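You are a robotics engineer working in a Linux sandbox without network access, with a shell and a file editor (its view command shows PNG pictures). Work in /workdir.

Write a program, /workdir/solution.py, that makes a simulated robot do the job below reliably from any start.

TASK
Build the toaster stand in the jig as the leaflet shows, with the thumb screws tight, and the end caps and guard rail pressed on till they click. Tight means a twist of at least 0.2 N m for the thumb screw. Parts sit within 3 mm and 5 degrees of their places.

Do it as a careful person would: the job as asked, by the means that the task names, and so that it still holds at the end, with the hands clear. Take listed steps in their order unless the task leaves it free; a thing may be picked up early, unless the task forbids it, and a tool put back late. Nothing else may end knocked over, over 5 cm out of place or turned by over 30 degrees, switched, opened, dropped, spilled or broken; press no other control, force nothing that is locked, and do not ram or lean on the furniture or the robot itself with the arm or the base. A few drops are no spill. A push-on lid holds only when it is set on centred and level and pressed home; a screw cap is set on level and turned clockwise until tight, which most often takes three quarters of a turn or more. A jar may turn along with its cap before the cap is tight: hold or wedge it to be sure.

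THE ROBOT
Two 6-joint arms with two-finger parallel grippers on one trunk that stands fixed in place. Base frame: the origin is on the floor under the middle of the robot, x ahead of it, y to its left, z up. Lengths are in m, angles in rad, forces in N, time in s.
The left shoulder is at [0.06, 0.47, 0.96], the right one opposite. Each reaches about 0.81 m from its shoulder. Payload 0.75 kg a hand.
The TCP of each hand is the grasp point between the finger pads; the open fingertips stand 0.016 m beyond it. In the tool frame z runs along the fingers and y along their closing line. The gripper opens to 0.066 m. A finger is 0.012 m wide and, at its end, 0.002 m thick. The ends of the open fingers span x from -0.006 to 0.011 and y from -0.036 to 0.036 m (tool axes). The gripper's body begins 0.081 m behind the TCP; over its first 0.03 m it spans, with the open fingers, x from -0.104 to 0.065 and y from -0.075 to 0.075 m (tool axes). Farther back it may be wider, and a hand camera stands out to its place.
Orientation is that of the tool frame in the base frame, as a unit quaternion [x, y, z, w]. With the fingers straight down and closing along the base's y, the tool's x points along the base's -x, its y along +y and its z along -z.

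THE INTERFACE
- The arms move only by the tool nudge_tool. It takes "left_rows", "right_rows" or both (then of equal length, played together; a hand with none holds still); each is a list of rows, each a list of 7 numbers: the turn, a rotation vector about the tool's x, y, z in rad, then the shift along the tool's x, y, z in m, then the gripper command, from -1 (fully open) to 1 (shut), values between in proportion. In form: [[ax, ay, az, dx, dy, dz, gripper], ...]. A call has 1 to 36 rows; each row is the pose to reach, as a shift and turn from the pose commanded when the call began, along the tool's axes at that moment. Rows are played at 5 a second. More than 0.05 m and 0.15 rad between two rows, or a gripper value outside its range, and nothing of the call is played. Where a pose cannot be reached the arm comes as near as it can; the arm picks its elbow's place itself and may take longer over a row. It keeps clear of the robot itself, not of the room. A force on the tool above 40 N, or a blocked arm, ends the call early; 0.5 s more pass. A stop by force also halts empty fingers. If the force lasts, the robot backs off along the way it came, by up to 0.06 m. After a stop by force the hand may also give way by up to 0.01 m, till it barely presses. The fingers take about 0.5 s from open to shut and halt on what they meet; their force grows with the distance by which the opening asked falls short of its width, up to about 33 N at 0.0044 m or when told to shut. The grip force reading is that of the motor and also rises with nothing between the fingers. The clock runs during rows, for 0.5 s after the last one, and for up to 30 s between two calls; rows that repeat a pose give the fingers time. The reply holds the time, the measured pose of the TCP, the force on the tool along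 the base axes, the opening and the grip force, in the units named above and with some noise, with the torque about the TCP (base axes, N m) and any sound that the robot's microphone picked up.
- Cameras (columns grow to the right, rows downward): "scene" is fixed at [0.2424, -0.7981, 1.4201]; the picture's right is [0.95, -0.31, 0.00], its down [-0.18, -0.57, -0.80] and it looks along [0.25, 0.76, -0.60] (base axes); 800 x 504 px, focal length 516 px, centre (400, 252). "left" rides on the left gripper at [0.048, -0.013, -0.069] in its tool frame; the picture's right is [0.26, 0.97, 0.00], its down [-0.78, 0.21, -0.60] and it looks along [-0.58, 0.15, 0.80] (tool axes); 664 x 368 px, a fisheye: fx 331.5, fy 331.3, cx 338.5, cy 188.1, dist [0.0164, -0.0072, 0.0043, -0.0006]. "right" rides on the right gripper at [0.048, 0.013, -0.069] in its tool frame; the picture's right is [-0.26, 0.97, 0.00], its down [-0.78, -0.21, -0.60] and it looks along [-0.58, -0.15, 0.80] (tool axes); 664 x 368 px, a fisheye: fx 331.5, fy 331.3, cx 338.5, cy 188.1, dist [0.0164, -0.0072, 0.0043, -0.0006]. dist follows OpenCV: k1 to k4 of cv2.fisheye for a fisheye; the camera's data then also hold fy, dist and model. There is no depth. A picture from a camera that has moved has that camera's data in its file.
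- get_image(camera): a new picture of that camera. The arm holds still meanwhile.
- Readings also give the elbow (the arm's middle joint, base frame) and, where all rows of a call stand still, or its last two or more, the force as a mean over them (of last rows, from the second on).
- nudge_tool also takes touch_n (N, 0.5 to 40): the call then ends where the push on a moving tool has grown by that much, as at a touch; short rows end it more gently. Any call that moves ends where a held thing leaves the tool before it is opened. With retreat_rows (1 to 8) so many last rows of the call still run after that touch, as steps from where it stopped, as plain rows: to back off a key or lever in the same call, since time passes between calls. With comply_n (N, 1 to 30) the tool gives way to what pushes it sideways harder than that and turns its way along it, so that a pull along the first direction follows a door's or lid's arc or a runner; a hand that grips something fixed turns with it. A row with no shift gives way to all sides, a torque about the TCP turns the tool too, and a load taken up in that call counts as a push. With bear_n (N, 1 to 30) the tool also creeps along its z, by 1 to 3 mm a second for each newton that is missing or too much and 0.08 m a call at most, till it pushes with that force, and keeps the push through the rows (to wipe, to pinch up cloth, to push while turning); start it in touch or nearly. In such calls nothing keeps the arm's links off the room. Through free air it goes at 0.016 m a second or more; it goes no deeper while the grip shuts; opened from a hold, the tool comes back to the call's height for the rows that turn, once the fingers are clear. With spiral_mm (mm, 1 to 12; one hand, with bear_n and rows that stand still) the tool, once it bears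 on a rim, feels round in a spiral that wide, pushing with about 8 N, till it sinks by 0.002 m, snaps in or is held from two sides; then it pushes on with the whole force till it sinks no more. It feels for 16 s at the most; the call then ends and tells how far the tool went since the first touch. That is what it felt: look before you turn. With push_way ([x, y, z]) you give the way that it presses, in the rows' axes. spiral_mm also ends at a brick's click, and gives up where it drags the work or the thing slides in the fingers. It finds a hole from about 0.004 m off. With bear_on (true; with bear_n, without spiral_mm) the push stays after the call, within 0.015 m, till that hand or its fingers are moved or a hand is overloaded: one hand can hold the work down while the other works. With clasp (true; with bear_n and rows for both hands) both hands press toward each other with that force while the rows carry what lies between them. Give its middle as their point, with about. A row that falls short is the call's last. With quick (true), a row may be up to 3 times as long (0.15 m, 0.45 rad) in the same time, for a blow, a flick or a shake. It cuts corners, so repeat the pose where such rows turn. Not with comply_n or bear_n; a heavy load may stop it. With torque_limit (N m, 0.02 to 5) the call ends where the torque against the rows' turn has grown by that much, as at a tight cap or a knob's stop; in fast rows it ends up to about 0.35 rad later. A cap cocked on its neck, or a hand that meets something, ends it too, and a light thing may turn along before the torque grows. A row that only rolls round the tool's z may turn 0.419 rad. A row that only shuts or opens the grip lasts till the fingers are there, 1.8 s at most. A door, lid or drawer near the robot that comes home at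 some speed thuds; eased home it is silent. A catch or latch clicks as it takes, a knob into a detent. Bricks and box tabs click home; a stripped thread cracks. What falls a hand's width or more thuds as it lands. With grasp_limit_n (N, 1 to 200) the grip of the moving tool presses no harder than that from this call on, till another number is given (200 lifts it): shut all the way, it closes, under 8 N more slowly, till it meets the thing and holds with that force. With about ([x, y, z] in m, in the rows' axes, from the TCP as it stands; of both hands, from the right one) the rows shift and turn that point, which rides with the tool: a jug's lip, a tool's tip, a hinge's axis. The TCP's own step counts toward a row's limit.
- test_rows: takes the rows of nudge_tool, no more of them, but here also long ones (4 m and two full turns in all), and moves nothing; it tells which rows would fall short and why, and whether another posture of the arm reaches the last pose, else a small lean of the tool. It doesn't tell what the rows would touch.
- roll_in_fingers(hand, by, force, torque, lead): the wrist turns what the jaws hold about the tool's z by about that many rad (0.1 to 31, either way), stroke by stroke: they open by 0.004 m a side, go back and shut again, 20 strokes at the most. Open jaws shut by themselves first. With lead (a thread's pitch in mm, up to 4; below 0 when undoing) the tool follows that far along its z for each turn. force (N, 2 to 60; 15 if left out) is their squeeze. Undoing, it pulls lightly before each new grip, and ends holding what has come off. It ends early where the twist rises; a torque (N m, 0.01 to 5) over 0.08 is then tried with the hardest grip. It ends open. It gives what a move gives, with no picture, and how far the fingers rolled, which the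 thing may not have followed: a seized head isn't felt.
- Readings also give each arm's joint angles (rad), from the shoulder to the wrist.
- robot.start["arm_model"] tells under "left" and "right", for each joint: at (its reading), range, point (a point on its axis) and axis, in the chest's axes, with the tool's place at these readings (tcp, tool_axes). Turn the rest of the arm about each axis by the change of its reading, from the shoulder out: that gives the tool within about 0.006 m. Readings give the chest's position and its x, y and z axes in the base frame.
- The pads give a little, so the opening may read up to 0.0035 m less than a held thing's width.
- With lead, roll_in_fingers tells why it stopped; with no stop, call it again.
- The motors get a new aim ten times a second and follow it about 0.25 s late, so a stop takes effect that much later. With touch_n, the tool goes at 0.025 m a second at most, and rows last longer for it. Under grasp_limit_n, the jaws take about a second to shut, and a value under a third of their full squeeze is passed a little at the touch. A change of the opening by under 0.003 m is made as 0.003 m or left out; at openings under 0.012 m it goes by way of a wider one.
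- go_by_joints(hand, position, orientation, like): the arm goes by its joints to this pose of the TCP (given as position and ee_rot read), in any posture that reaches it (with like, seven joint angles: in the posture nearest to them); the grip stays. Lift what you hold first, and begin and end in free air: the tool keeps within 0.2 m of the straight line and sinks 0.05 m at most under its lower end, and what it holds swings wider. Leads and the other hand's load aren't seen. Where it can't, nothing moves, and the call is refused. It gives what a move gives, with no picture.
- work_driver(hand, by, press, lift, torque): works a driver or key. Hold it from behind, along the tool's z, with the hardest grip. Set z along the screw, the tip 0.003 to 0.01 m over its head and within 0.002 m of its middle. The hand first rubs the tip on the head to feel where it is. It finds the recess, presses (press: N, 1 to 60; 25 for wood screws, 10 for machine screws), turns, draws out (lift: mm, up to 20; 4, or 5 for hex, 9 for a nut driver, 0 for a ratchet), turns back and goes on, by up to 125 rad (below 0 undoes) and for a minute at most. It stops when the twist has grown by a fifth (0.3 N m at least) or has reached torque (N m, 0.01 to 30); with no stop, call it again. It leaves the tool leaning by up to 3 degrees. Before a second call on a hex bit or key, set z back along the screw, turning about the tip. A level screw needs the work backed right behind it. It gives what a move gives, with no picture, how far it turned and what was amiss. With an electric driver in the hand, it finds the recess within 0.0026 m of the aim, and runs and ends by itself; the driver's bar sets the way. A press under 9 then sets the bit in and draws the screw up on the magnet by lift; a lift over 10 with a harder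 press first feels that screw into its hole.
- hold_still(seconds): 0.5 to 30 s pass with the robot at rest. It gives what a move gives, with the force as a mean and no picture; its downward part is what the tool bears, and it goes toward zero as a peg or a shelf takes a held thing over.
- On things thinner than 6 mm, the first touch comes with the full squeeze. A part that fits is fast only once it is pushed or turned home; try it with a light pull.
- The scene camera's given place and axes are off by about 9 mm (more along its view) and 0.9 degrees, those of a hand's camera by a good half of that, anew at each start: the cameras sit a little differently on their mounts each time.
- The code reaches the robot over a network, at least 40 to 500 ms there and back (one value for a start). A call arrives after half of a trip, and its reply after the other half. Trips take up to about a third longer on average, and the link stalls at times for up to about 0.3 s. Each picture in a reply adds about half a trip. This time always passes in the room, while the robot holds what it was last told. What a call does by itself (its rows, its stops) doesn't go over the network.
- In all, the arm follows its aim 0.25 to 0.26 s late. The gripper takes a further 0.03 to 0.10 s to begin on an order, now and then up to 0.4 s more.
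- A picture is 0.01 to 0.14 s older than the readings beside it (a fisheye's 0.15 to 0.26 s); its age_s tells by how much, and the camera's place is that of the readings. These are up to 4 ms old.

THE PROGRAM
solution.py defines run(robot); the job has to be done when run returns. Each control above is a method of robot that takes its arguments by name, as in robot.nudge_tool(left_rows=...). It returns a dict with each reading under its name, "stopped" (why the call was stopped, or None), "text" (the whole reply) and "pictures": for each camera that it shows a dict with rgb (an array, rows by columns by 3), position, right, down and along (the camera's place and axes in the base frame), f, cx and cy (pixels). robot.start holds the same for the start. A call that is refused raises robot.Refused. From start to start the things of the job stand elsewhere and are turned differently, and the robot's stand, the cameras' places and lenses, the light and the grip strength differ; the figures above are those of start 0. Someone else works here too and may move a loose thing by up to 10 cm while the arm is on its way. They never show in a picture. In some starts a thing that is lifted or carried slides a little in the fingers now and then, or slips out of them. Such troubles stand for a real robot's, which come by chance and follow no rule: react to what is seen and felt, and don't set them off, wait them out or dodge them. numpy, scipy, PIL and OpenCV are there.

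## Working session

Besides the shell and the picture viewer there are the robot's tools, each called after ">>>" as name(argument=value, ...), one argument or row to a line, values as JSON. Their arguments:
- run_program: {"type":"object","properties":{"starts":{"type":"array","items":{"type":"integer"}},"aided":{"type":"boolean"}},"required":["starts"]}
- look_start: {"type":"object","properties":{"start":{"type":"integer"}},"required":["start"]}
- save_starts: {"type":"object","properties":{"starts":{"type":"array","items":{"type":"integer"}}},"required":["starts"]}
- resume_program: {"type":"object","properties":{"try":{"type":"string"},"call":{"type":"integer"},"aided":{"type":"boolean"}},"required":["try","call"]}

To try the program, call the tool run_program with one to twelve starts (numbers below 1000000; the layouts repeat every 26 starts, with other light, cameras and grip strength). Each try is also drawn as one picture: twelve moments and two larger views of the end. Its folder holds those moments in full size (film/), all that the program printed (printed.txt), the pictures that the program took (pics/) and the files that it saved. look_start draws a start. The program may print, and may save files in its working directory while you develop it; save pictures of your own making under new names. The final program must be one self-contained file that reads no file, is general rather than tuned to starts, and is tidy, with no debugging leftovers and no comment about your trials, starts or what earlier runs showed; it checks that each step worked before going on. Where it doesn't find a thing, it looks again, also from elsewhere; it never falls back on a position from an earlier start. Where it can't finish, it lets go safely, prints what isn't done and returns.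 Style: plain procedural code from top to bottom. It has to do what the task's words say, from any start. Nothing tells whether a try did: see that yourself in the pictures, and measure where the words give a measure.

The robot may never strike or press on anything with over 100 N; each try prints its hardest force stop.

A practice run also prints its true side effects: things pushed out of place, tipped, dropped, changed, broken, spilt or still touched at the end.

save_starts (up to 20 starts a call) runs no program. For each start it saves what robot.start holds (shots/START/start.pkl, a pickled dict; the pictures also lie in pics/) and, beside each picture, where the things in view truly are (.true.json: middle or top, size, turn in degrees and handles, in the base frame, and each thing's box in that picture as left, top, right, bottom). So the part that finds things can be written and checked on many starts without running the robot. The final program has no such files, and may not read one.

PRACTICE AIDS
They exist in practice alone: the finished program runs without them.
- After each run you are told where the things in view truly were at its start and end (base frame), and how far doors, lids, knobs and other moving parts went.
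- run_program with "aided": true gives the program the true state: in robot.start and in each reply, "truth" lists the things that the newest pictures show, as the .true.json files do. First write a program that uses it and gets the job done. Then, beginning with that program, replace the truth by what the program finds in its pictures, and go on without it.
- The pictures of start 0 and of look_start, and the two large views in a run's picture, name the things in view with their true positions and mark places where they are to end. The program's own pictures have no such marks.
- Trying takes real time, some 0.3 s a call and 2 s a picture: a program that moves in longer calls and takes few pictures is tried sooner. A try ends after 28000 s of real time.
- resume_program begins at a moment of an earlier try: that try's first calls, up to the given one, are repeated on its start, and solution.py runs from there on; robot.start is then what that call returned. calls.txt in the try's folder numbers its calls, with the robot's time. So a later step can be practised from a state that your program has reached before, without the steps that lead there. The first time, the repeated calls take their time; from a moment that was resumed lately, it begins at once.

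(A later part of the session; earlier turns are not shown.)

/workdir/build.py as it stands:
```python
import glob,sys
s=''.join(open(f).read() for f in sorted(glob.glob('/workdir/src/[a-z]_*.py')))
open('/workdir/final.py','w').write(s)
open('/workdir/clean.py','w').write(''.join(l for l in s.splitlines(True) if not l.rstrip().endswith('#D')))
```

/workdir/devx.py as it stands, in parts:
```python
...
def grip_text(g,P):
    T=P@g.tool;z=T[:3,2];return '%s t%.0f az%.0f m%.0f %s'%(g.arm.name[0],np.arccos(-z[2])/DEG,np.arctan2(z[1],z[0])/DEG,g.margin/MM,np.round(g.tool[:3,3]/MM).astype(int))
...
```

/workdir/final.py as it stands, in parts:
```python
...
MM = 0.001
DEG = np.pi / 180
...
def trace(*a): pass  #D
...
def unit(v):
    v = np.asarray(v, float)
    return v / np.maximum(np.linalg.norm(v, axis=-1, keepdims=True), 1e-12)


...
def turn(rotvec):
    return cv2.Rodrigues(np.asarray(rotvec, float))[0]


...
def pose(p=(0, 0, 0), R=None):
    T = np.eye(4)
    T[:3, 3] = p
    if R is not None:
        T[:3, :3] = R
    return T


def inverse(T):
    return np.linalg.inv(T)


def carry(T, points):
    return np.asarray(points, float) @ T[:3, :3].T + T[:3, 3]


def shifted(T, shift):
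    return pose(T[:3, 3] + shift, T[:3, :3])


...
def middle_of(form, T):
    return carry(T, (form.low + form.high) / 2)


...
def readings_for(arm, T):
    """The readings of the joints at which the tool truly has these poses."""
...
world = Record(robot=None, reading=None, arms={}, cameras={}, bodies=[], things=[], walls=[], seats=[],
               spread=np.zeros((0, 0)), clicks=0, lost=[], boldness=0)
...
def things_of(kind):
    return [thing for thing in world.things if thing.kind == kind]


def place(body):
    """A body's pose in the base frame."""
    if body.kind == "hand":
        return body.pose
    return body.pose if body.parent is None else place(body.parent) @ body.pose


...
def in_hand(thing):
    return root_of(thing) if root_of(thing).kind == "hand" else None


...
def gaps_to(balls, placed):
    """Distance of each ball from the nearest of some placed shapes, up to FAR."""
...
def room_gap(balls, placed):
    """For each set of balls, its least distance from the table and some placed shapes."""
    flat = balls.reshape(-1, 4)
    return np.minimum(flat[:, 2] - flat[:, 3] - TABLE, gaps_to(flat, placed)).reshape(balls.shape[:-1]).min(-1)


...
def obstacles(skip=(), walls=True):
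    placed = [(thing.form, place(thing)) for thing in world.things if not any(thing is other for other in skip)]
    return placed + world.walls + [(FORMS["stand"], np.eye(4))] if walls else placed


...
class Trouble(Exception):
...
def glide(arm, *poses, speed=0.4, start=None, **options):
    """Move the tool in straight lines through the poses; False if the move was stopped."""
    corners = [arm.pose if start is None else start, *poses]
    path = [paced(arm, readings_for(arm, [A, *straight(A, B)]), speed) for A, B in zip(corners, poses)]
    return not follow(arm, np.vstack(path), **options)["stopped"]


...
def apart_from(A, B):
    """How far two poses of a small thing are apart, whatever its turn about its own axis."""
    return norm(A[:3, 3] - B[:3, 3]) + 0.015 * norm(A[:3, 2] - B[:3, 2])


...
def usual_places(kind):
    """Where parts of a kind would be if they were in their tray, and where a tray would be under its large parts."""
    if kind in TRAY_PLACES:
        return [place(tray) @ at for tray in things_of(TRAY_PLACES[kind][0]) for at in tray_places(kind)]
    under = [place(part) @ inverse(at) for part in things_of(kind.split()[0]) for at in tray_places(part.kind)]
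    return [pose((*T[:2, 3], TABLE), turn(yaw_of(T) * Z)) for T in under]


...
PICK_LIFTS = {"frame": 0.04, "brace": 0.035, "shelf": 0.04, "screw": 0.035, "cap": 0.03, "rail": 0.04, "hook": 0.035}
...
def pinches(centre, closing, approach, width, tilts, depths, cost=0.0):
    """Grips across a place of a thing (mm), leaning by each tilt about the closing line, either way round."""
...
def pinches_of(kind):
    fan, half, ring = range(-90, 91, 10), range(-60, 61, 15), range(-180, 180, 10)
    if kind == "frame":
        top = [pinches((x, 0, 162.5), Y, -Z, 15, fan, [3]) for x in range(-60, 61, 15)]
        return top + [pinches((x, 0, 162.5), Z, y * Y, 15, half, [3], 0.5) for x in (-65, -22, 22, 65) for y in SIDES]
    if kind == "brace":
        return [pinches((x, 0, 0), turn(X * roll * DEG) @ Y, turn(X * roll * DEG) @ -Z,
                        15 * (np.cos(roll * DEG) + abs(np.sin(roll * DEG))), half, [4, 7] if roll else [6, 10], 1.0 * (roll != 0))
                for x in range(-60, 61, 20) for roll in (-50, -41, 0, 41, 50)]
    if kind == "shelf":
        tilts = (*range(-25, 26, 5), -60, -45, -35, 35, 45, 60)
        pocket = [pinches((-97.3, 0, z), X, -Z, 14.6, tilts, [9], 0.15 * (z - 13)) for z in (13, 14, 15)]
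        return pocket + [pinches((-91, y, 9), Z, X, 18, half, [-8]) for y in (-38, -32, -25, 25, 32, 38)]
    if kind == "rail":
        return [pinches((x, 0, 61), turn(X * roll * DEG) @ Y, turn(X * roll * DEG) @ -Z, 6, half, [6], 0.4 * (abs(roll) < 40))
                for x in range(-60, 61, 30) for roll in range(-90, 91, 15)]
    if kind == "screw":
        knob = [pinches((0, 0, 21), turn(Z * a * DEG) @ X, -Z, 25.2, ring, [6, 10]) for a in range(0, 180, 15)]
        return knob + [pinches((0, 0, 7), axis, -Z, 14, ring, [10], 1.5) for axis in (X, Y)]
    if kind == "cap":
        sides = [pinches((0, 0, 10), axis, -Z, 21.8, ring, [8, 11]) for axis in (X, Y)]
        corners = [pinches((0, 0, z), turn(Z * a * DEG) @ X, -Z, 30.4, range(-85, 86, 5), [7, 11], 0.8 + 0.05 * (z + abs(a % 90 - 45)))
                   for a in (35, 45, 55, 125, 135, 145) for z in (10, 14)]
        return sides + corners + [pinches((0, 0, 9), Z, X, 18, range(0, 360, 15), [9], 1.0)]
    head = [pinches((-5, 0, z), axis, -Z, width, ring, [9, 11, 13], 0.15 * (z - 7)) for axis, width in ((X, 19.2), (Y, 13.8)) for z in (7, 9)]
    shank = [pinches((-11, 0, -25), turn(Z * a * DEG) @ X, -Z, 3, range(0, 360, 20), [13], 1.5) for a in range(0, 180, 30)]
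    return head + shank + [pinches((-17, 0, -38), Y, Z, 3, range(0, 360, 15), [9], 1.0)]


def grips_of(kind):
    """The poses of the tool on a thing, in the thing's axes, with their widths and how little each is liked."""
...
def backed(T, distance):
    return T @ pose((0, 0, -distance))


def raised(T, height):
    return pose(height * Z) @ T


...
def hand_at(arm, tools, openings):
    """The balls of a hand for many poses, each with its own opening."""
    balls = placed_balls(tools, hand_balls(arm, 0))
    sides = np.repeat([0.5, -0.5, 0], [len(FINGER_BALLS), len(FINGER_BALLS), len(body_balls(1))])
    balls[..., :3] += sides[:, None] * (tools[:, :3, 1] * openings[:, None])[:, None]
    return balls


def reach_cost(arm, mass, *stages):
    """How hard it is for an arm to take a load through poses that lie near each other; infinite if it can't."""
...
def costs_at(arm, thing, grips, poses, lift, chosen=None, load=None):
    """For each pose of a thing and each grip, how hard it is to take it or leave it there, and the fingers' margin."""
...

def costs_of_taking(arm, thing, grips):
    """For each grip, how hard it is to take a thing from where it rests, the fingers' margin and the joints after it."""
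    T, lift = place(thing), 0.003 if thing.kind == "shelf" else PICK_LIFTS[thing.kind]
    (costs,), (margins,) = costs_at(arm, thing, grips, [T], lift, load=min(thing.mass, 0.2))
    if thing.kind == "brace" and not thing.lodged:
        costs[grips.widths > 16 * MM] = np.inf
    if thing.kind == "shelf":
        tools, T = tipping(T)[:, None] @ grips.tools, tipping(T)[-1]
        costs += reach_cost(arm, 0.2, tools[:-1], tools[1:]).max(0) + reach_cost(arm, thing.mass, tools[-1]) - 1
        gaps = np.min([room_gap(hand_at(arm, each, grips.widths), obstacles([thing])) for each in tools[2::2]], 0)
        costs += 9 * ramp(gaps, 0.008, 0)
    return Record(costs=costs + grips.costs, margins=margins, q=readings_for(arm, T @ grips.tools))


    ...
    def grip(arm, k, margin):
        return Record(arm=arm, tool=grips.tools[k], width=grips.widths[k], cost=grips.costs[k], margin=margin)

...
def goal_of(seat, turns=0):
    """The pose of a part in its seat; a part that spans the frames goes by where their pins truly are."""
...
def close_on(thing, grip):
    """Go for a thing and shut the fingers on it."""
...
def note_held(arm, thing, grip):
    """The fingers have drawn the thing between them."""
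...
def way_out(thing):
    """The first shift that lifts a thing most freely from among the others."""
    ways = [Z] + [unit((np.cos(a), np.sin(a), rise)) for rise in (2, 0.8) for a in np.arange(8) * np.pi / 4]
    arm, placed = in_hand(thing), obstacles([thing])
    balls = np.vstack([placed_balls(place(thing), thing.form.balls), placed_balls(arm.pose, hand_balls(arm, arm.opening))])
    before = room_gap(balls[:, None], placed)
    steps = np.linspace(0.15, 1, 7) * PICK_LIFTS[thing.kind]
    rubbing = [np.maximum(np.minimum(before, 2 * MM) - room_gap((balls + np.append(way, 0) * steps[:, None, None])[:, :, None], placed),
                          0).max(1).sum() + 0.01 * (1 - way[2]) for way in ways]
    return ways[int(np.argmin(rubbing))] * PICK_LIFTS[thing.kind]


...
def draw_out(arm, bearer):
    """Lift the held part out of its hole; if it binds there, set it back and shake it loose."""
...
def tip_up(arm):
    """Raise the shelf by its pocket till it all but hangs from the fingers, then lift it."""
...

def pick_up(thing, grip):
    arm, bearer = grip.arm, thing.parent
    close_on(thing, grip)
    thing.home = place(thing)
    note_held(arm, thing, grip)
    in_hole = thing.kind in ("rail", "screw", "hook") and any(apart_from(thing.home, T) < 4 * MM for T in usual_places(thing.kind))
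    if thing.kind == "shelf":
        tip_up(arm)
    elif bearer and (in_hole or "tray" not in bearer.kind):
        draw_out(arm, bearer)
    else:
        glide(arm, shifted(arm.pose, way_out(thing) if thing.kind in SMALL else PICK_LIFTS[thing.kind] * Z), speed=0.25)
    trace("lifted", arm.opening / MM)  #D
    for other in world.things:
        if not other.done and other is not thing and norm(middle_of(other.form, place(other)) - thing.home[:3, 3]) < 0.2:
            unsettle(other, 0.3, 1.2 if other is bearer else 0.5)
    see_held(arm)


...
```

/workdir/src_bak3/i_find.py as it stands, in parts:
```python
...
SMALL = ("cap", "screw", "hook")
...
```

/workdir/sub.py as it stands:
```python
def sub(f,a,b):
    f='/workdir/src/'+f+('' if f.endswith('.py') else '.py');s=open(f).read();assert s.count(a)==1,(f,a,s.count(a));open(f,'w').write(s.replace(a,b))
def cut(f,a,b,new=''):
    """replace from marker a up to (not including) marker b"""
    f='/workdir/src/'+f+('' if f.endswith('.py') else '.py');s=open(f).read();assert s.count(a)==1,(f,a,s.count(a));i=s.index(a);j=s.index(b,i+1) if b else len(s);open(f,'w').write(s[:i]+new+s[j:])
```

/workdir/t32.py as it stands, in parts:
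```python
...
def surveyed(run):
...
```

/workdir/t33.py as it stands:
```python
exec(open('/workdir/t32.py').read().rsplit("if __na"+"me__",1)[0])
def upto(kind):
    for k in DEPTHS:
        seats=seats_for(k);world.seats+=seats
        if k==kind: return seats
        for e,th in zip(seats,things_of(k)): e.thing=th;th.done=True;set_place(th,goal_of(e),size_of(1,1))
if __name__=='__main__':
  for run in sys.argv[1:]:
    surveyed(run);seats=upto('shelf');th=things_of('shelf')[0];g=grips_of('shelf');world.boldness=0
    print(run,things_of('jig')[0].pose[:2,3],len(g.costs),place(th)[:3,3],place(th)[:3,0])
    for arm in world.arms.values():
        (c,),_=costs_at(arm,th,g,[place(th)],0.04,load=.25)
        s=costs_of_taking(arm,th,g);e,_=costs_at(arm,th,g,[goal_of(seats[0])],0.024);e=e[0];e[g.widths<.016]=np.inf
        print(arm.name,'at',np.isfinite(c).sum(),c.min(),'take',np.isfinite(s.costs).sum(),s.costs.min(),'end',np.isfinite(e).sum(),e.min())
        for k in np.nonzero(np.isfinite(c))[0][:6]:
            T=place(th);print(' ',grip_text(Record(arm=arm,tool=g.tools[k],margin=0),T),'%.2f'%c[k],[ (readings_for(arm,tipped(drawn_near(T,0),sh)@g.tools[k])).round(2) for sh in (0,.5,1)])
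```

```bash
cd /workdir; cat > t38.py <<'E'
# pick costs of loose parts without and with the stand
exec(open('/workdir/t33.py').read().rsplit("if __na"+"me__",1)[0])
np.set_printoptions(precision=1)
for run in sys.argv[1:]:
    surveyed(run);world.boldness=0;J=things_of('jig')[0].pose;base=world.walls
    stand=[(FORMS['frame'],J@pose((0,y*.14,.012),turn((90+90*y)*DEG*Z))) for y in SIDES];full=stand+[(FORMS['shelf'],J@pose((0,0,.182)))]+[(FORMS['brace'],J@pose((x*MM,0,.0685),turn(90*DEG*Z))) for x in BRACE_X]
    line=''
    for th in world.things:
        if th.kind not in ('brace',*SMALL): continue
        if any(apart_from(place(th), T) < 6 * MM for T in usual_places(th.kind)): continue
        c=[]
        for w in ([],stand if th.kind=='brace' else full):
            world.walls=base+w;k=np.concatenate([costs_of_taking(a,th,grips_of(th.kind)).costs for a in world.arms.values()]);c.append('%.1f/%d'%(k.min(),(k<9).sum()))
        p=carry(inverse(J),middle_of(th.form,place(th)))*1e3
        line+=' | %s(%d,%d,%d t%d) %s'%(th.kind[:2],*p,np.degrees(np.arccos(place(th)[2,2])),' '.join(c))
    print('L%d'%(int(run.split('start')[1])%26),line,flush=True)
E
python t38.py 033_start{78..86} 032_start6{1,2,4,6,9}
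```

```text
L0  | br(-147,-221,22 t4) 0.4/113 0.4/70 | ca(-197,8,16 t1) 2.3/104 2.3/104 | sc(-190,187,23 t159) 0.8/30 0.8/26 | ho(-168,-147,13 t83) 2.0/9 2.0/9 | ho(-189,134,13 t82) 1.4/17 inf/0 | ho(-209,81,14 t82) inf/0 inf/0
L1  | br(-106,-222,24 t1) 0.4/126 0.4/47 | sc(-186,-18,18 t74) inf/0 inf/0 | sc(-250,39,19 t69) 1.6/57 1.6/57 | ho(-202,-89,14 t84) inf/0 inf/0 | ho(-199,46,15 t83) 1.2/101 1.2/89 | ho(-209,111,14 t83) inf/0 inf/0 | ho(-179,-154,15 t84) 1.1/64 1.2/21 | ho(-154,159,9 t88) inf/0 inf/0
L2  | sc(-204,58,18 t67) inf/0 inf/0 | sc(-261,159,18 t68) 2.1/27 2.1/27 | ho(-207,-18,14 t82) 2.5/6 2.5/6 | ho(-208,-85,13 t83) 3.2/2 3.2/2 | ho(-218,124,15 t83) 3.9/2 3.9/2 | ho(-173,155,15 t83) inf/0 inf/0 | ho(-169,-173,11 t104) 3.4/6 3.4/3
L3  | br(-121,-312,25 t2) inf/0 inf/0 | br(-117,-224,25 t3) 0.2/103 0.2/32 | br(-119,-268,25 t2) 0.2/56 0.2/56 | ca(-291,-171,11 t11) 0.6/345 0.6/340 | sc(-220,157,19 t72) 0.4/101 0.5/89 | ho(-227,-50,13 t84) inf/0 inf/0 | ho(-227,-104,13 t83) 2.4/5 2.4/5 | ho(-220,88,14 t82) inf/0 inf/0 | ho(-186,-156,12 t90) 2.2/22 3.3/1
L4  | br(-80,-257,24 t1) 0.4/117 0.4/117 | ca(-273,-182,12 t154) 0.6/8 0.6/8 | sc(-187,41,18 t69) 2.2/9 2.2/9 | sc(-234,130,18 t73) inf/0 inf/0 | sc(-262,88,17 t104) 1.0/55 1.0/55 | ho(-198,148,13 t83) 1.3/46 1.3/46 | ho(-180,-136,13 t82) inf/0 inf/0
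L5  | ca(-227,-174,17 t1) 0.8/690 0.8/605 | sc(-174,160,19 t73) 1.2/33 1.5/22 | ho(-199,48,14 t84) inf/0 inf/0 | ho(-202,-103,15 t83) 1.9/4 2.2/2 | ho(-269,162,20 t37) 0.8/139 0.8/119
L6  | sc(-276,124,10 t70) 1.5/8 1.5/8 | sc(-192,190,8 t67) inf/0 inf/0 | sc(-262,4,17 t106) 1.5/11 1.5/11 | ho(-202,73,14 t83) inf/0 inf/0 | ho(-199,-35,14 t84) inf/0 inf/0 | ho(-176,-157,16 t84) 1.2/59 2.1/23
L7  | br(-7,-183,7 t1) inf/0 inf/0 | ca(-275,-173,13 t153) 0.6/10 0.6/6 | ho(-191,149,14 t82) 1.2/22 1.4/10 | ho(-183,-79,14 t84) inf/0 inf/0 | ho(-179,45,44 t8) 1.2/227 1.2/169
L8  | ca(-272,-192,11 t90) 0.6/44 0.6/44 | sc(-224,128,18 t69) inf/0 inf/0 | ho(-191,-141,14 t83) 1.9/13 inf/0 | ho(-188,138,15 t83) 1.8/30 1.8/30 | ho(-182,5,13 t83) inf/0 inf/0
L9  | ho(-202,-130,14 t82) 2.9/9 2.9/9 | ho(-216,21,15 t87) 2.7/2 2.7/2
L10  | ca(-230,-191,12 t90) 0.6/27 0.6/27 | sc(-247,188,8 t67) inf/0 inf/0 | sc(-269,110,19 t109) 1.0/23 1.0/23 | ho(-195,13,15 t83) inf/0 inf/0 | ho(-180,-163,15 t83) 1.2/42 1.2/42 | ho(-180,138,14 t83) 1.4/64 1.4/48 | sc(-189,175,17 t103) 1.1/31 1.3/21
L12  | ca(-258,-160,17 t1) 0.7/844 0.7/821 | sc(-198,138,17 t70) 2.2/13 2.2/13 | ho(-209,-22,13 t83) 3.2/1 3.2/1 | ho(-191,-165,14 t82) 1.1/79 1.1/79
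L14  | br(-204,-215,23 t7) 0.2/89 0.3/75 | ca(-244,-116,17 t1) 1.0/439 1.0/437 | ca(-244,-159,17 t1) 0.8/569 0.8/560 | ca(-245,-32,17 t2) 0.7/125 0.7/125 | ca(-194,-64,16 t0) 1.9/37 1.9/37 | sc(-280,99,13 t52) 0.6/79 0.6/79 | sc(-248,153,29 t2) 0.1/592 0.1/572 | sc(-171,136,17 t71) 0.6/66 0.6/58 | ho(-195,-149,14 t83) 4.3/2 4.3/2 | ho(-189,51,43 t3) 0.9/302 0.9/222 | ho(-189,0,44 t1) 0.9/256 0.9/192 | ho(-190,100,43 t2) 0.9/322 0.9/279 | ho(-187,-99,43 t1) 1.0/262 1.0/145 | sc(-246,15,29 t1) 0.1/420 0.1/410
L17  | sc(-168,189,14 t53) 0.4/56 0.4/33 | ho(-183,-142,14 t83) 1.2/51 1.4/23 | ho(-233,168,19 t112) 2.4/42 2.4/42 | ho(-185,-77,26 t81) 3.4/2 3.4/2 | ho(-83,-184,19 t53) 0.3/63 inf/0
```

```bash
cd /workdir; cat > t38.py <<'E'
# pick costs of loose parts when their turn comes: without the stand, with it, bold
exec(open('/workdir/t33.py').read().rsplit("if __na"+"me__",1)[0])
np.set_printoptions(precision=1)
for run in sys.argv[1:]:
    surveyed(run);J=things_of('jig')[0].pose;base=world.walls;every=world.things
    stand=[(FORMS['frame'],J@pose((0,y*.14,.012),turn((90+90*y)*DEG*Z))) for y in SIDES];full=stand+[(FORMS['shelf'],J@pose((0,0,.182)))]+[(FORMS['brace'],J@pose((x*MM,0,.0685),turn(90*DEG*Z))) for x in BRACE_X]
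    line='';order=list(DEPTHS)
    for th in every:
        if th.kind not in ('brace',*SMALL): continue
        c=[];world.things=[t for t in every if t is th or t.kind not in order or order.index(t.kind)>order.index(th.kind)]
        for w,world.boldness in ((stand if th.kind=='brace' else full,0),(stand if th.kind=='brace' else full,1),([],0),([],1)):
            world.walls=base+w;k=np.concatenate([costs_of_taking(a,th,grips_of(th.kind)).costs for a in world.arms.values()]);c.append('%.1f/%d'%(k.min(),(k<9).sum()))
            if len(c)==1 and (k<9).sum()>8: break
        p=carry(inverse(J),middle_of(th.form,place(th)))*1e3
        if len(c)>1: line+=' | %s(%d,%d,%d t%d) %s'%(th.kind[:2],*p,np.degrees(np.arccos(place(th)[2,2])),' '.join(c))
    print('L%d'%(int(run.split('start')[1])%26),line,flush=True)
E
python t38.py 033_start{78..86} 032_start6{1,2,4,6,9}
```

```text
L0  | ho(-209,81,14 t82) inf/0 4.5/2 inf/0 4.5/2
L1  | sc(-186,-18,18 t74) inf/0 inf/0 inf/0 inf/0 | ho(-202,-89,14 t84) inf/0 4.6/2 inf/0 4.6/2 | ho(-209,111,14 t83) inf/0 4.4/2 inf/0 4.4/2 | ho(-154,159,9 t88) inf/0 4.9/1 inf/0 4.7/2
L2  | ho(-169,-173,11 t104) 3.1/4 2.5/14 3.1/8 2.5/24
L3  | ho(-220,88,14 t82) 2.4/4 1.8/18 2.4/4 1.8/18
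L4  | ca(-273,-182,12 t154) 0.6/8 0.5/10 0.6/8 0.5/10 | sc(-234,130,18 t73) inf/0 inf/0 inf/0 inf/0 | ho(-180,-136,13 t82) inf/0 inf/0 inf/0 4.5/1
L5  | ho(-199,48,14 t84) inf/0 3.5/2 inf/0 3.5/2
L6  | sc(-192,190,8 t67) inf/0 inf/0 inf/0 inf/0 | ho(-202,73,14 t83) inf/0 4.0/2 inf/0 4.0/2 | ho(-199,-35,14 t84) inf/0 2.7/6 inf/0 2.7/6
L7  | br(-7,-183,7 t1) inf/0 inf/0 inf/0 inf/0 | ca(-275,-173,13 t153) 0.6/6 0.5/7 0.6/10 0.5/10 | ho(-183,-79,14 t84) inf/0 inf/0 inf/0 inf/0
L8  | sc(-224,128,18 t69) inf/0 2.1/22 inf/0 2.1/24 | ho(-191,-141,14 t83) inf/0 4.5/1 1.9/13 1.4/22 | ho(-182,5,13 t83) inf/0 inf/0 inf/0 inf/0
L9 
L10  | sc(-247,188,8 t67) inf/0 inf/0 inf/0 inf/0 | ho(-195,13,15 t83) inf/0 inf/0 inf/0 inf/0
L12  | ho(-209,-22,13 t83) 2.2/6 1.6/12 2.2/6 1.6/12
L14  | ho(-195,-149,14 t83) 3.3/3 2.6/8 3.3/3 2.6/8
L17  | ho(-185,-77,26 t81) 2.3/2 2.1/4 2.3/2 2.1/4 | ho(-83,-184,19 t53) 4.6/1 3.8/1 0.3/64 0.3/70
```

```bash
cd /workdir; cat > e1.py <<'E'
from sub import *
sub('j_grasp','''        return knob + [pinches((0, 0, 7), axis, -Z, 14, ring, [10], 1.5) for axis in (X, Y)]''',
'''        brim = [pinches((10.5 * np.cos(a), 10.5 * np.sin(a), 21), Z, -np.array([np.cos(a), np.sin(a), 0]), 12, [0], [14.5], 1.2)
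                for a in np.arange(0, 360, 10) * DEG]
        return knob + brim + [pinches((0, 0, 7), axis, -Z, 14, ring, [10], 1.5) for axis in (X, Y)]''')
sub('j_grasp','''    return head + shank + [pinches((-17, 0, -38), Y, Z, 3, range(0, 360, 15), [9], 1.0)]''',
'''    ends = [pinches((0, 0, -1.75), Z, X, 29.5, ring, [11, 13.5], 0.7)]
    return head + shank + ends + [pinches((-17, 0, -38), Y, Z, 3, range(0, 360, 15), [9], 1.0)]''')
sub('j_grasp','''        return [pinches((x, 0, 0), turn(X * roll * DEG) @ Y, turn(X * roll * DEG) @ -Z,
                        15 * (np.cos(roll * DEG) + abs(np.sin(roll * DEG))), half, [4, 7] if roll else [6, 10], 1.0 * (roll != 0))
                for x in range(-60, 61, 20) for roll in (-50, -41, 0, 41, 50)]''','''        flat = [pinches((x, 0, 0), Y, -Z, 15, half, [6, 10]) for x in range(-60, 61, 20)]
        corners = [pinches((x, 0, 0), turn(X * roll * DEG) @ Y, turn(X * roll * DEG) @ -Z, 21.1, range(-40, 41, 10), [4, 7], 1.0)
                   for x in range(-80, 81, 20) for roll in (-50, -41, 41, 50)]
        return flat + corners + [pinches((x, 0, 5), Y, -Z, 15, [0], [13], 2.0) for x in (-20, 0, 20)]''')
E
python e1.py; python build.py; python t38.py 033_start{78..86} 032_start6{1,2,4,6,9}; python t32.py 033_start78 033_start82 -k=brace -v
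```

```text
L0  | ho(-209,81,14 t82) 3.5/7 2.9/12 3.5/8 2.9/12
L1  | sc(-186,-18,18 t74) 2.8/7 2.8/9 2.8/7 2.8/9 | ho(-202,-89,14 t84) 3.3/6 2.7/12 3.3/7 2.7/13 | ho(-209,111,14 t83) 3.3/5 2.7/8 3.3/6 2.7/10 | ho(-154,159,9 t88) inf/0 4.9/1 2.7/5 2.1/8
L2 
L3  | ho(-220,88,14 t82) 2.4/4 1.8/18 2.4/4 1.8/18
L4  | ca(-273,-182,12 t154) 0.6/8 0.5/10 0.6/8 0.5/10 | ho(-180,-136,13 t82) 3.5/3 2.9/8 3.5/5 2.9/12
L5 
L6  | ho(-202,73,14 t83) inf/0 4.0/2 inf/0 4.0/2 | ho(-199,-35,14 t84) inf/0 2.7/6 inf/0 2.7/6
L7  | br(-7,-183,7 t1) inf/0 inf/0 inf/0 inf/0 | ca(-275,-173,13 t153) 0.6/6 0.5/7 0.6/10 0.5/10 | ho(-183,-79,14 t84) inf/0 inf/0 inf/0 inf/0
L8  | ho(-191,-141,14 t83) 3.4/5 2.7/8 1.9/19 1.4/31 | ho(-182,5,13 t83) inf/0 inf/0 inf/0 inf/0
L9 
L10  | ho(-195,13,15 t83) 2.9/6 2.4/13 2.9/7 2.4/17
L12  | ho(-209,-22,13 t83) 2.2/6 1.6/16 2.2/6 1.6/16
L14  | ho(-195,-149,14 t83) 3.0/7 2.5/20 2.9/9 2.3/24
L17  | ho(-185,-77,26 t81) 2.3/2 2.1/4 2.3/2 2.1/4 | ho(-83,-184,19 t53) 4.6/1 3.8/1 0.3/64 0.3/70
brace hand over 6.12 r t12 az-9 m9 [-60   0  10] -> l t41 az-44 m9 [20  6  5]  0.6s
brace hand over 5.50 r t45 az0 m9 [-29   0   5] -> l t40 az-34 m9 [38  3  3]  0.4s
L0 [601 -43]  fr: br: XXX h6.1 h5.5 sh: sc: ca: ra: ho: 3s
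brace hand over 6.33 r t15 az-2 m5 [-45   0   9] -> l t51 az-102 m9 [20  6  5]  0.6s
brace hand over 5.28 r t30 az-7 m9 [-42   0  10] -> l t55 az-25 m9 [38  3  3]  0.4s
L4 [604 -39]  fr: br: XXX h6.3 h5.3 sh: sc: ca: ra: ho: 3s
```

```bash
cd /workdir; cat > t39.py <<'E'
exec(open('/workdir/t33.py').read().rsplit("if __na"+"me__",1)[0])
np.set_printoptions(precision=2)
for run in ('033_start85','033_start86','033_start84'):
    surveyed(run);tr=things_of('small tray')[0];g=grips_of('hook');arm=world.arms['right'];world.boldness=0
    for th in things_of('hook'):
        T=inverse(place(tr))@place(th)
        if T[2,3]>.03: continue
        tools=place(th)@g.tools;pl=[(tr.form,place(tr))]
        ok=np.min([reach_cost(a,0,tools) for a in world.arms.values()],0)<9
        out=[]
        for m in (.005,.003):
            gap=np.min([room_gap(hand_at(arm,x,g.widths+2*m),pl) for x in (tools,backed(tools,.012),backed(tools,.025))],0);gl=np.min([room_gap(hand_at(arm,raised(tools,h),g.widths),pl) for h in (.017,.035)],0)
            out.append((int((ok&(gap>0)).sum()),int((ok&(gap>0)&(gl>0)).sum())))
        print(run,'origin',T[:3,3]*1e3,'x',T[:3,0],'z',T[:3,2],out)
E
python t39.py
```

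```text
033_start85 origin [ 32.18 144.6   15.56] x [-0.5  -0.86  0.01] z [-0.86  0.5   0.13] [(64, 64), (66, 66)]
033_start85 origin [ 70.11 -97.23  15.32] x [ 0.98 -0.21  0.02] z [-0.21 -0.97  0.1 ] [(0, 0), (0, 0)]
033_start86 origin [  71.82 -140.49   15.37] x [0.63 0.77 0.03] z [ 0.77 -0.63  0.11] [(34, 33), (33, 33)]
033_start86 origin [ 39.97 153.16  15.48] x [-1.   -0.05 -0.01] z [-0.05  0.99  0.1 ] [(78, 78), (78, 78)]
033_start86 origin [ 60.81 -14.92  14.32] x [ 0.75 -0.66  0.05] z [-0.66 -0.74  0.11] [(0, 0), (0, 0)]
033_start84 origin [56.84 85.63 15.24] x [ 0.1  1.  -0. ] z [ 0.99 -0.1   0.1 ] [(18, 1), (19, 1)]
033_start84 origin [ 54.59 -18.03  14.46] x [-0.28  0.96 -0.04] z [0.96 0.28 0.1 ] [(5, 0), (7, 1)]
033_start84 origin [  46.81 -152.85   16.91] x [-0.83 -0.55 -0.  ] z [-0.55  0.83  0.09] [(108, 108), (132, 132)]
```

```bash
cd /workdir; cat > e1.py <<'E'
from sub import *
sub('j_grasp','''    ends = [pinches((0, 0, -1.75), Z, X, 29.5, ring, [11, 13.5], 0.7)]''','''    ends = [pinches((x, y, -1.75), Z, X, 29.5, ring, [12], 0.7 - 0.1 * x) for x, y in ((0, 0), (-3, 2), (-3, -2))]''')
sub('j_grasp','''    T, lift = place(thing), 0.003 if thing.kind == "shelf" else PICK_LIFTS[thing.kind]
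''','''    T, lift = place(thing), 0.003 if thing.kind == "shelf" or lies_loose(thing) else PICK_LIFTS[thing.kind]
''')
sub('j_grasp','''def costs_of_taking(''','''def lies_loose(thing):
    """Whether it is a small thing that does not stand in a hole."""
    places = usual_places(thing.kind) if thing.kind in ("screw", "hook") else []
    return thing.kind in SMALL and not thing.lodged and all(apart_from(place(thing), T) > 4 * MM for T in places)


def costs_of_taking(''')
sub('l_hands','''    ways = [Z] + [unit((np.cos(a), np.sin(a), rise)) for rise in (2, 0.8) for a in np.arange(8) * np.pi / 4]
    arm, placed = in_hand(thing), obstacles([thing])
''','''    arm, placed = in_hand(thing), obstacles([thing])
    ways = [Z, unit(0.1 * Z - arm.pose[:3, 2])] + [unit((np.cos(a), np.sin(a), rise)) for rise in (2, 0.8) for a in np.arange(8) * np.pi / 4]
''')
cut('l_hands','def pick_up(','    trace("lifted"','''def pick_up(thing, grip):
    arm, bearer = grip.arm, thing.parent
    close_on(thing, grip)
    thing.home, loose = place(thing), lies_loose(thing)
    note_held(arm, thing, grip)
    if thing.kind == "shelf":
        tip_up(arm)
    elif loose:
        glide(arm, shifted(arm.pose, way_out(thing)), speed=0.25)
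    elif bearer and (thing.lodged or thing.kind in ("rail", "screw", "hook")):
        draw_out(arm, bearer)
    else:
        glide(arm, raised(arm.pose, PICK_LIFTS[thing.kind]), speed=0.25)
''')
E
python e1.py; python build.py; python t38.py 033_start{79,82,84,85,86} 032_start69; grep -n -A12 "^def usual_places\|^def apart_from\|^def note_bearers" src/i_find.py; grep -n "TRAY_PLACES" -A6 src/i_find.py | head -12
cat > t40.py <<'E'
exec(open('/workdir/t33.py').read().rsplit("if __na"+"me__",1)[0])
np.set_printoptions(precision=2)
surveyed(sys.argv[1]);seats=upto('brace');g=grips_of('brace');world.boldness=int(sys.argv[2]);th=things_of('brace')[0];arm=world.arms['right']
P=[goal_of(e) for e in seats];c,_=costs_at(arm,th,g,P,.03)
for k in np.nonzero(np.isfinite(c[0]))[0]: print(grip_text(Record(arm=arm,tool=g.tools[k],margin=0),P[0]),c[:,k],[round(float(reach_cost(arm,.1,T@g.tools[k])),1) for T in P],readings_for(arm,P[0]@g.tools[k]))
E
python t40.py 033_start82 0
```

```text
L1  | sc(-186,-18,18 t74) 2.8/7 2.8/9 2.8/7 2.8/9 | ho(-202,-89,14 t84) inf/0 3.3/10 inf/0 3.3/11 | ho(-209,111,14 t83) inf/0 3.2/7 inf/0 3.2/8 | ho(-154,159,9 t88) inf/0 4.9/1 2.5/2 2.0/5
L4  | ca(-273,-182,12 t154) 0.6/8 0.5/10 0.6/8 0.5/10 | ho(-180,-136,13 t82) 4.3/1 3.5/3 4.3/1 3.4/6
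L6  | ho(-199,-35,14 t84) 3.2/1 2.6/10 3.2/1 2.6/10
L7  | br(-7,-183,7 t1) inf/0 inf/0 inf/0 inf/0 | ca(-275,-173,13 t153) 0.6/6 0.5/7 0.6/10 0.5/10 | ho(-183,-79,14 t84) inf/0 inf/0 inf/0 inf/0
L8  | ho(-191,-141,14 t83) inf/0 3.3/6 1.9/13 1.4/29 | ho(-182,5,13 t83) inf/0 inf/0 inf/0 inf/0
L17  | ho(-185,-77,26 t81) 2.3/2 2.1/4 2.3/2 2.1/4 | ho(-83,-184,19 t53) 2.9/1 2.7/1 0.3/64 0.3/70
131:def apart_from(A, B):
132-    """How far two poses of a small thing are apart, whatever its turn about its own axis."""
133-    return norm(A[:3, 3] - B[:3, 3]) + 0.015 * norm(A[:3, 2] - B[:3, 2])
134-
135-
136-def best_views(kind, views, T, count):
137-    """The views that show most of a thing at this pose."""
138-    pieces = joined(gather([(FORMS[kind], T)]), thing_hulls())
139-    shown = [len(outline(view, FORMS[kind], T, pieces, view.hulls, 8).index) for view in views]
140-    return [views[k] for k in np.argsort(shown)[::-1][:count] if shown[k] > 3]
141-
142-
143-def try_pose(kind, views, T, slacks=(4.0, 1.0)):
--
171:def usual_places(kind):
172-    """Where parts of a kind would be if they were in their tray, and where a tray would be under its large parts."""
173-    if kind in TRAY_PLACES:
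174-        return [place(tray) @ at for tray in things_of(TRAY_PLACES[kind][0]) for at in tray_places(kind)]
175-    under = [place(part) @ inverse(at) for part in things_of(kind.split()[0]) for at in tray_places(part.kind)]
176-    return [pose((*T[:2, 3], TABLE), turn(yaw_of(T) * Z)) for T in under]
177-
178-
179-def variants(kind, T):
180-    """Poses in which a thing looks much as in this one."""
181-    if kind in ("frame", "shelf"):
182-        return [T @ pose(R=turn(np.pi * Z))]
183-    if "tray" in kind:
--
275:def note_bearers():
276-    """Parts that stand in a tray go along with it."""
277-    for thing, tray in itertools.product(world.things, world.things):
278-        if thing.parent is None and thing.kind in TRAY_PLACES and "tray" in tray.kind:
279-            corners = carry(inverse(tray.pose) @ thing.pose, thing.form.corners)
280-            if corners[:, 2].min() > 5 * MM and (abs(corners.mean(0) - middle_of(tray.form, np.eye(4))) < np.ptp(tray.form.corners, axis=0) / 2)[:2].all():
281-                attach(thing, tray)
282-
283-
284-def search_in(kinds, views, low, high, pitch):
285-    if missing(kinds):
286-        field = field_of(views, sorted({tone for kind in missing(kinds) for tone in CUES[kind]}), low, high, pitch)
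287-        for kind in kinds:
13:TRAY_PLACES = {"cap": ("small tray", 0, [(0, -32 - 42 * k, 8.5) for k in range(4)]),
14-               "screw": ("small tray", 0, [(0, 153 - 46.3 * k, 22.8) for k in range(4)]),
15-               "hook": ("small tray", 0, [(71.2, k * POCKET_PITCH, 58.6) for k in range(-2, 3)]),
16-               "frame": ("frame tray", 0, [(0, -9, 8.4), (0, -74, 8.4)]),
17-               "brace": ("frame tray", 0, [(0, 54 + 44 * k, 24) for k in range(3)]),
18-               "shelf": ("shelf tray", 90, [(0, 6.5, 20.4)]),
19-               "rail": ("shelf tray", 0, [(0, 143, 8.5)])}
--
167:    _, yaw, places = TRAY_PLACES[kind]
168-    return [pose(np.multiply(at, MM), turn(yaw * DEG * Z)) for at in places]
169-
170-
r t50 az0 m0 [-57   3   3] [2.5  0.63  inf] [1.0, 0.0, 0.0] [ 0.66  1.19  0.64 -0.74  0.79 -0.36]
r t50 az0 m0 [-57   5   4] [2.   0.63 2.55] [0.9, 0.0, 0.0] [ 0.66  1.17  0.67 -0.75  0.78 -0.35]
```

```bash
cd /workdir; cat > e1.py <<'E'
from sub import *
sub('j_grasp','''    ends = [pinches((x, y, -1.75), Z, X, 29.5, ring, [12], 0.7 - 0.1 * x) for x, y in ((0, 0), (-3, 2), (-3, -2))]''','''    ends = [pinches((x, y, -1.75), Z, X, 29.5, ring, [12], 0.7 - 0.1 * x + 0.1 * abs(y)) for x in (0, -3) for y in (-2.5, 0, 2.5)]''')
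E
python e1.py; python build.py; cat > t39.py <<'E'
exec(open('/workdir/t33.py').read().rsplit("if __na"+"me__",1)[0])
np.set_printoptions(precision=2)
for run in ('033_start85','033_start86'):
    surveyed(run);tr=things_of('small tray')[0];g=grips_of('hook');arm=world.arms['right'];world.boldness=0
    for th in things_of('hook'):
        T=inverse(place(tr))@place(th)
        if T[2,3]>.03 or abs(T[1,3])>.12: continue
        tools=place(th)@g.tools;pl=[(tr.form,place(tr))]
        ok=np.min([reach_cost(a,0,tools) for a in world.arms.values()],0)<9
        B=hand_at(arm,tools,g.widths+.01);G=gaps_to(B.reshape(-1,4),pl).reshape(len(tools),-1);gap=np.where(ok,G.min(1),-1)
        print(len(tools),T[:3,3]*1e3)
        for k in np.argsort(-gap)[:5]: print('  w%.0f'%(g.widths[k]*1e3),grip_text(Record(arm=arm,tool=g.tools[k],margin=0),place(th)),'%.1f'%(gap[k]*1e3),carry(inverse(place(tr)),B[k,G[k].argmin(),:3])*1e3)
E
python t39.py
```

```text
1068 [ 70.11 -97.23  15.32]
  w14 r t84 az87 m0 [ 0  0 15] -4.2 [  76.54 -165.9    -6.9 ]
  w14 r t84 az87 m0 [-6  0 16] -4.2 [  46.54 -179.25   -7.09]
  w14 r t90 az7 m0 [-12   0  13] -4.2 [  70.23 -107.05    3.03]
  w14 r t90 az7 m0 [-14   0  14] -4.3 [  68.25 -107.32    3.05]
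  w14 r t90 az7 m0 [-16   0  14] -4.3 [  66.27 -107.59    3.07]
1068 [ 60.81 -14.92  14.32]
  w14 r t87 az9 m0 [-8  0 16] -3.1 [ 58.45 -21.1    1.84]
  w14 r t87 az9 m0 [-10   0  17] -3.2 [ 56.47 -21.39   1.95]
  w14 r t89 az-1 m0 [-10   0  15] -3.2 [ 57.89 -22.17   1.99]
  w14 r t87 az9 m0 [-11   0  19] -3.3 [ 54.5  -21.68   2.06]
  w14 r t89 az-1 m0 [-11   0  16] -3.3 [ 55.89 -22.12   2.06]
```

```bash
cd /workdir; sed -i 's/gap=np.where(ok,G.min(1),-1)/gap=np.where((g.widths>.029)\&(tools[:,2,2]<-.3),G.min(1),-1)/; s/print(len(tools),/print((g.widths>.029).sum(),/; s/\[:5\]: print(/[:4]: print(ok[k],/' t39.py; python t39.py
```

```text
166 [ 70.11 -97.23  15.32]
True   w30 r t59 az171 m0 [12  6 -2] -6.3 [ 81.2  -73.62  17.24]
True   w30 r t59 az171 m0 [12  3 -2] -6.3 [ 81.21 -73.87  14.75]
True   w30 r t59 az171 m0 [12  1 -2] -6.3 [ 81.22 -74.12  12.26]
True   w30 r t69 az170 m0 [10  4 -2] -6.3 [ 82.3  -72.79  19.01]
166 [ 60.81 -14.92  14.32]
True   w30 r t34 az-50 m0 [-9 11 -2] -5.0 [73.05 30.06 59.14]
True   w30 r t34 az-50 m0 [-3 14 -2] -7.0 [76.57 22.45 52.15]
True   w30 r t27 az151 m0 [ 3 14 -2] -7.6 [82.49  6.82 33.12]
True   w30 r t18 az159 m0 [ 7 13 -2] -7.9 [83.12  9.11 38.42]
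```

```bash
cd /workdir; cat src/g_move.py; sed -n '/^def unsettle/,/^def set_place/p;/^def slack_of/,$p' src/e_world.py
```

```text
# ---------------------------------------------------------------- moving
# A joint sags under weight and trails its aim by a band of friction; the aims allow for both.

SAG = np.array([0, 2.4, 2.5, 12, 4, 0]) * 1e-3
SOFTNESS = np.array([10, 5, 6, 30, 15, 30]) * 1e-3
BAND, BAND_PER_WEIGHT = np.array([2, 4.5, 6, 2.5, 3, 2.8]) * 1e-3, np.array([0, 1.2, 0, 0, 0, 0]) * 1e-3


class Trouble(Exception):
    """A step has not gone as planned."""


def grip_for(opening):
    return float(np.clip(1 - opening / 0.033, -1, 1))


def torques_from(links, force, point):
    return (np.cross(point[..., None, :] - links.points, force[..., None, :]) * links.axes).sum(-1)


def sag_and_band(arm, q):
    links = chain(arm, q, arm.shoulder)
    own = weight_torques(links, 0.0)
    load = 0 * own
    if arm.held:
        middle = (links.tool @ arm.held.pose @ np.append(arm.held.form.centre, 1))[..., :3]
        load = torques_from(links, -9.81 * load_of(arm) * Z, middle)
    return SAG * own + SOFTNESS * load, BAND + BAND_PER_WEIGHT * np.abs(own + load)


def aims_for(arm, path):
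    sags, bands = sag_and_band(arm, np.vstack([arm.q, path]))
    lead, before, aims = np.clip(arm.aim + sags[0] - arm.q, -bands[0], bands[0]), arm.q, []
    for q, sag, band in zip(path, sags[1:], bands[1:]):
        lead, before = np.clip(lead + 25 * (q - before), -band, band), q
        aims.append(q - sag + lead)
    return np.array(aims)


def paced(arm, corners, speed=1.0, wary=False):
    """Joint angles row by row along straight pieces, starting and ending gently; if wary, slower near things."""
    fine = np.vstack([corners[0]] + [joint_line(a, b, 0.002) for a, b in zip(corners, corners[1:])])
    if wary:
        speed = speed * np.clip(np.repeat(arm_gap(arm, fine[1::8]), 8)[:len(fine) - 1] / FAR, 0.3, 1)
    tools = chain(arm, fine, arm.shoulder).tool
    shifts = np.linalg.norm(np.diff(tools[:, :3, 3], axis=0), axis=1)
    turns = np.linalg.norm(rotvec_of(tools[1:, :3, :3] @ np.swapaxes(tools[:-1, :3, :3], 1, 2)), axis=1)
    effort = np.maximum.reduce([shifts / 0.04, turns / 0.11, np.abs(np.diff(fine, axis=0)).max(1) / 0.18]) / speed
    effort = np.concatenate([[0], np.cumsum(effort + 1e-9)])
    pace = np.ones(int(effort[-1]) + 2)
    pace[[0, -1]] = 0.5
    at = np.cumsum(pace) / pace.sum() * effort[-1]
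    return np.column_stack([np.interp(at, effort, joint) for joint in fine.T])


def rows_to(arm, aims, quick):
    """Rows for the first aims that fit into one call, and the aims that are left; long steps are halved."""
    aims, most = np.vstack([arm.aim, aims]), 2.5 if quick else 1
    for _ in range(6):
        tools = chain(arm, aims, arm.shoulder).tool
        steps = inverse(tools[:-1]) @ tools[1:]
        long = np.linalg.norm(steps[:, :3, 3], axis=1) > 0.048 * most
        long |= np.linalg.norm(rotvec_of(steps[:, :3, :3]), axis=1) > 0.135 * most
        if not long.any():
            break
        at = np.nonzero(long)[0]
        aims = np.insert(aims, at + 1, (aims[at] + aims[at + 1]) / 2, 0)
    local = inverse(tools[0]) @ tools[1:37]
    rows = np.column_stack([rotvec_of(local[:, :3, :3]), local[:, :3, 3], np.full(len(local), arm.grip)])
    rows = rows[np.cumsum(np.linalg.norm(rows[:, :3], axis=1) > 2.2) == 0]
    return rows, aims[1:len(rows) + 1], aims[len(rows) + 1:]


def play(arm, aims, free=True, **options):
    """Send the aims. After a move through free air, where the joints came to rest shows what the aim truly is."""
    for _ in range(20):
        rows, sent, aims = rows_to(arm, aims, options.get("quick"))
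        expected = arm.q
        for aim, sag, band in zip(sent, *sag_and_band(arm, sent)):
            expected = np.clip(expected, aim + sag - band, aim + sag + band)
        try:
            reply = world.robot.nudge_tool(**{arm.name + "_rows": rows.tolist()}, **options)
        except world.robot.Refused as refusal:
            raise Trouble(f"a move was refused: {refusal}") from None
        take_reading(reply)
        world.clicks += any(line.startswith("heard") and ("snap" in line or "click" in line) for line in reply["text"].splitlines())
        arm.aim = arm.q.copy() if reply["stopped"] else sent[-1]
        if reply["stopped"]:
            break
        if not len(aims):
            arm.aim = arm.aim + 0.6 * free * (arm.q - expected)
            break
    for each in world.arms.values():
        if each.held and (each.opening < 0.3 * each.width - MM or each is arm and "left the tool" in str(reply["stopped"])):
            forget(each.held)
            each.held = None
            raise Trouble("it has slipped out of the fingers")
    return reply


def follow(arm, path, **options):
    aims = aims_for(arm, np.array(path))
    return play(arm, np.vstack([aims, aims[-1]]), **options)


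def straight(A, B, pitch=0.004):
    """Poses on the straight way from one to another."""
    step = step_between(A, B)
    count = int(max(norm(step[3:]), 0.15 * norm(step[:3])) / pitch) + 1
    return np.array([moved(A, step * (k + 1) / count) for k in range(count)])


def glide(arm, *poses, speed=0.4, start=None, **options):
    """Move the tool in straight lines through the poses; False if the move was stopped."""
    corners = [arm.pose if start is None else start, *poses]
    path = [paced(arm, readings_for(arm, [A, *straight(A, B)]), speed) for A, B in zip(corners, poses)]
    return not follow(arm, np.vstack(path), **options)["stopped"]


def set_grip(arm, grip):
    arm.grip = grip
    play(arm, np.array([arm.aim]), free=False)


def off_target(arm, target, points, way):
    """How far some points of the tool are from where the target wants them: across a way at most, and along it."""
    miss = carry(arm.pose, points) - carry(target, points)
    along = miss @ way
    return np.linalg.norm(miss - along[:, None] * way, axis=1).max(), along.mean()


def bring(arm, target, points, way, tolerance, tries=4):
    """Come to a pose along a way, again and again until some points of the tool are near enough to their places."""
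    for attempt in range(tries):
        run_up = [shifted(target, -0.004 * way)] if attempt or abs(off_target(arm, target, points, way)[1]) < 0.003 else []
        if not glide(arm, *run_up, target):
            return False
        across, along = off_target(arm, target, points, way)
        trace("bring", across / MM, along / MM)  #D
        if across < tolerance * (1 + 0.2 * attempt) and abs(along) < 2 * MM:
            break
    return True


def travel(arm, q, tries=((0.025, 400),)):
    """Go to these joint angles clear of everything; each try names the room wanted and the patience in planning."""
    for wanted, patience in tries:
        corners = route(arm, q, wanted, patience)
        if corners is not None:
            return not follow(arm, paced(arm, [arm.q, *corners], 1 - load_of(arm), wary=True))["stopped"]
    trace("no route")  #D
    return False
def unsettle(thing, turn_deg, shift_mm):
    """A thing at rest may have been pushed about a little."""
    tilt = 0.02 if thing.kind == "jig" or "tray" in thing.kind else 0.15
    loosen(thing, size_of((tilt * turn_deg, tilt * turn_deg, turn_deg), (shift_mm, shift_mm, tilt * shift_mm)),
           middle_of(thing.form, place(thing)))


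def root_of(body):
    """The hand that holds a thing, or the thing on the table that bears it."""
    return body if body.kind == "hand" or body.parent is None else root_of(body.parent)


def in_hand(thing):
    return root_of(thing) if root_of(thing).kind == "hand" else None


def set_place(thing, T, spread, parent=None):
def slack_of(thing, T, shift_mm):
    """The spread of a pose in which a thing's ends may be off by so much."""
    M = step_at(middle_of(thing.form, T), T[:3, 3])
    return M @ size_of(2 * shift_mm * MM / (thing.form.high - thing.form.low).max() / DEG, shift_mm) @ M.T


def picture_of(camera, reply=None):
    view = make_view(camera, (reply or world.robot.get_image(camera=camera))["pictures"][camera])
    view.arms = [(arm.q, arm.opening) for arm in world.arms.values()]
    refresh(view)
    return view


def look(camera, things=None):
    view, things = picture_of(camera), world.things if things is None else things
    measure_things(view, things)
    for root in things:
        if root.parent is None and root.kind not in SMALL:
            follow_up(view, root, [thing for thing in things if root_of(thing) is root])
    return view
```

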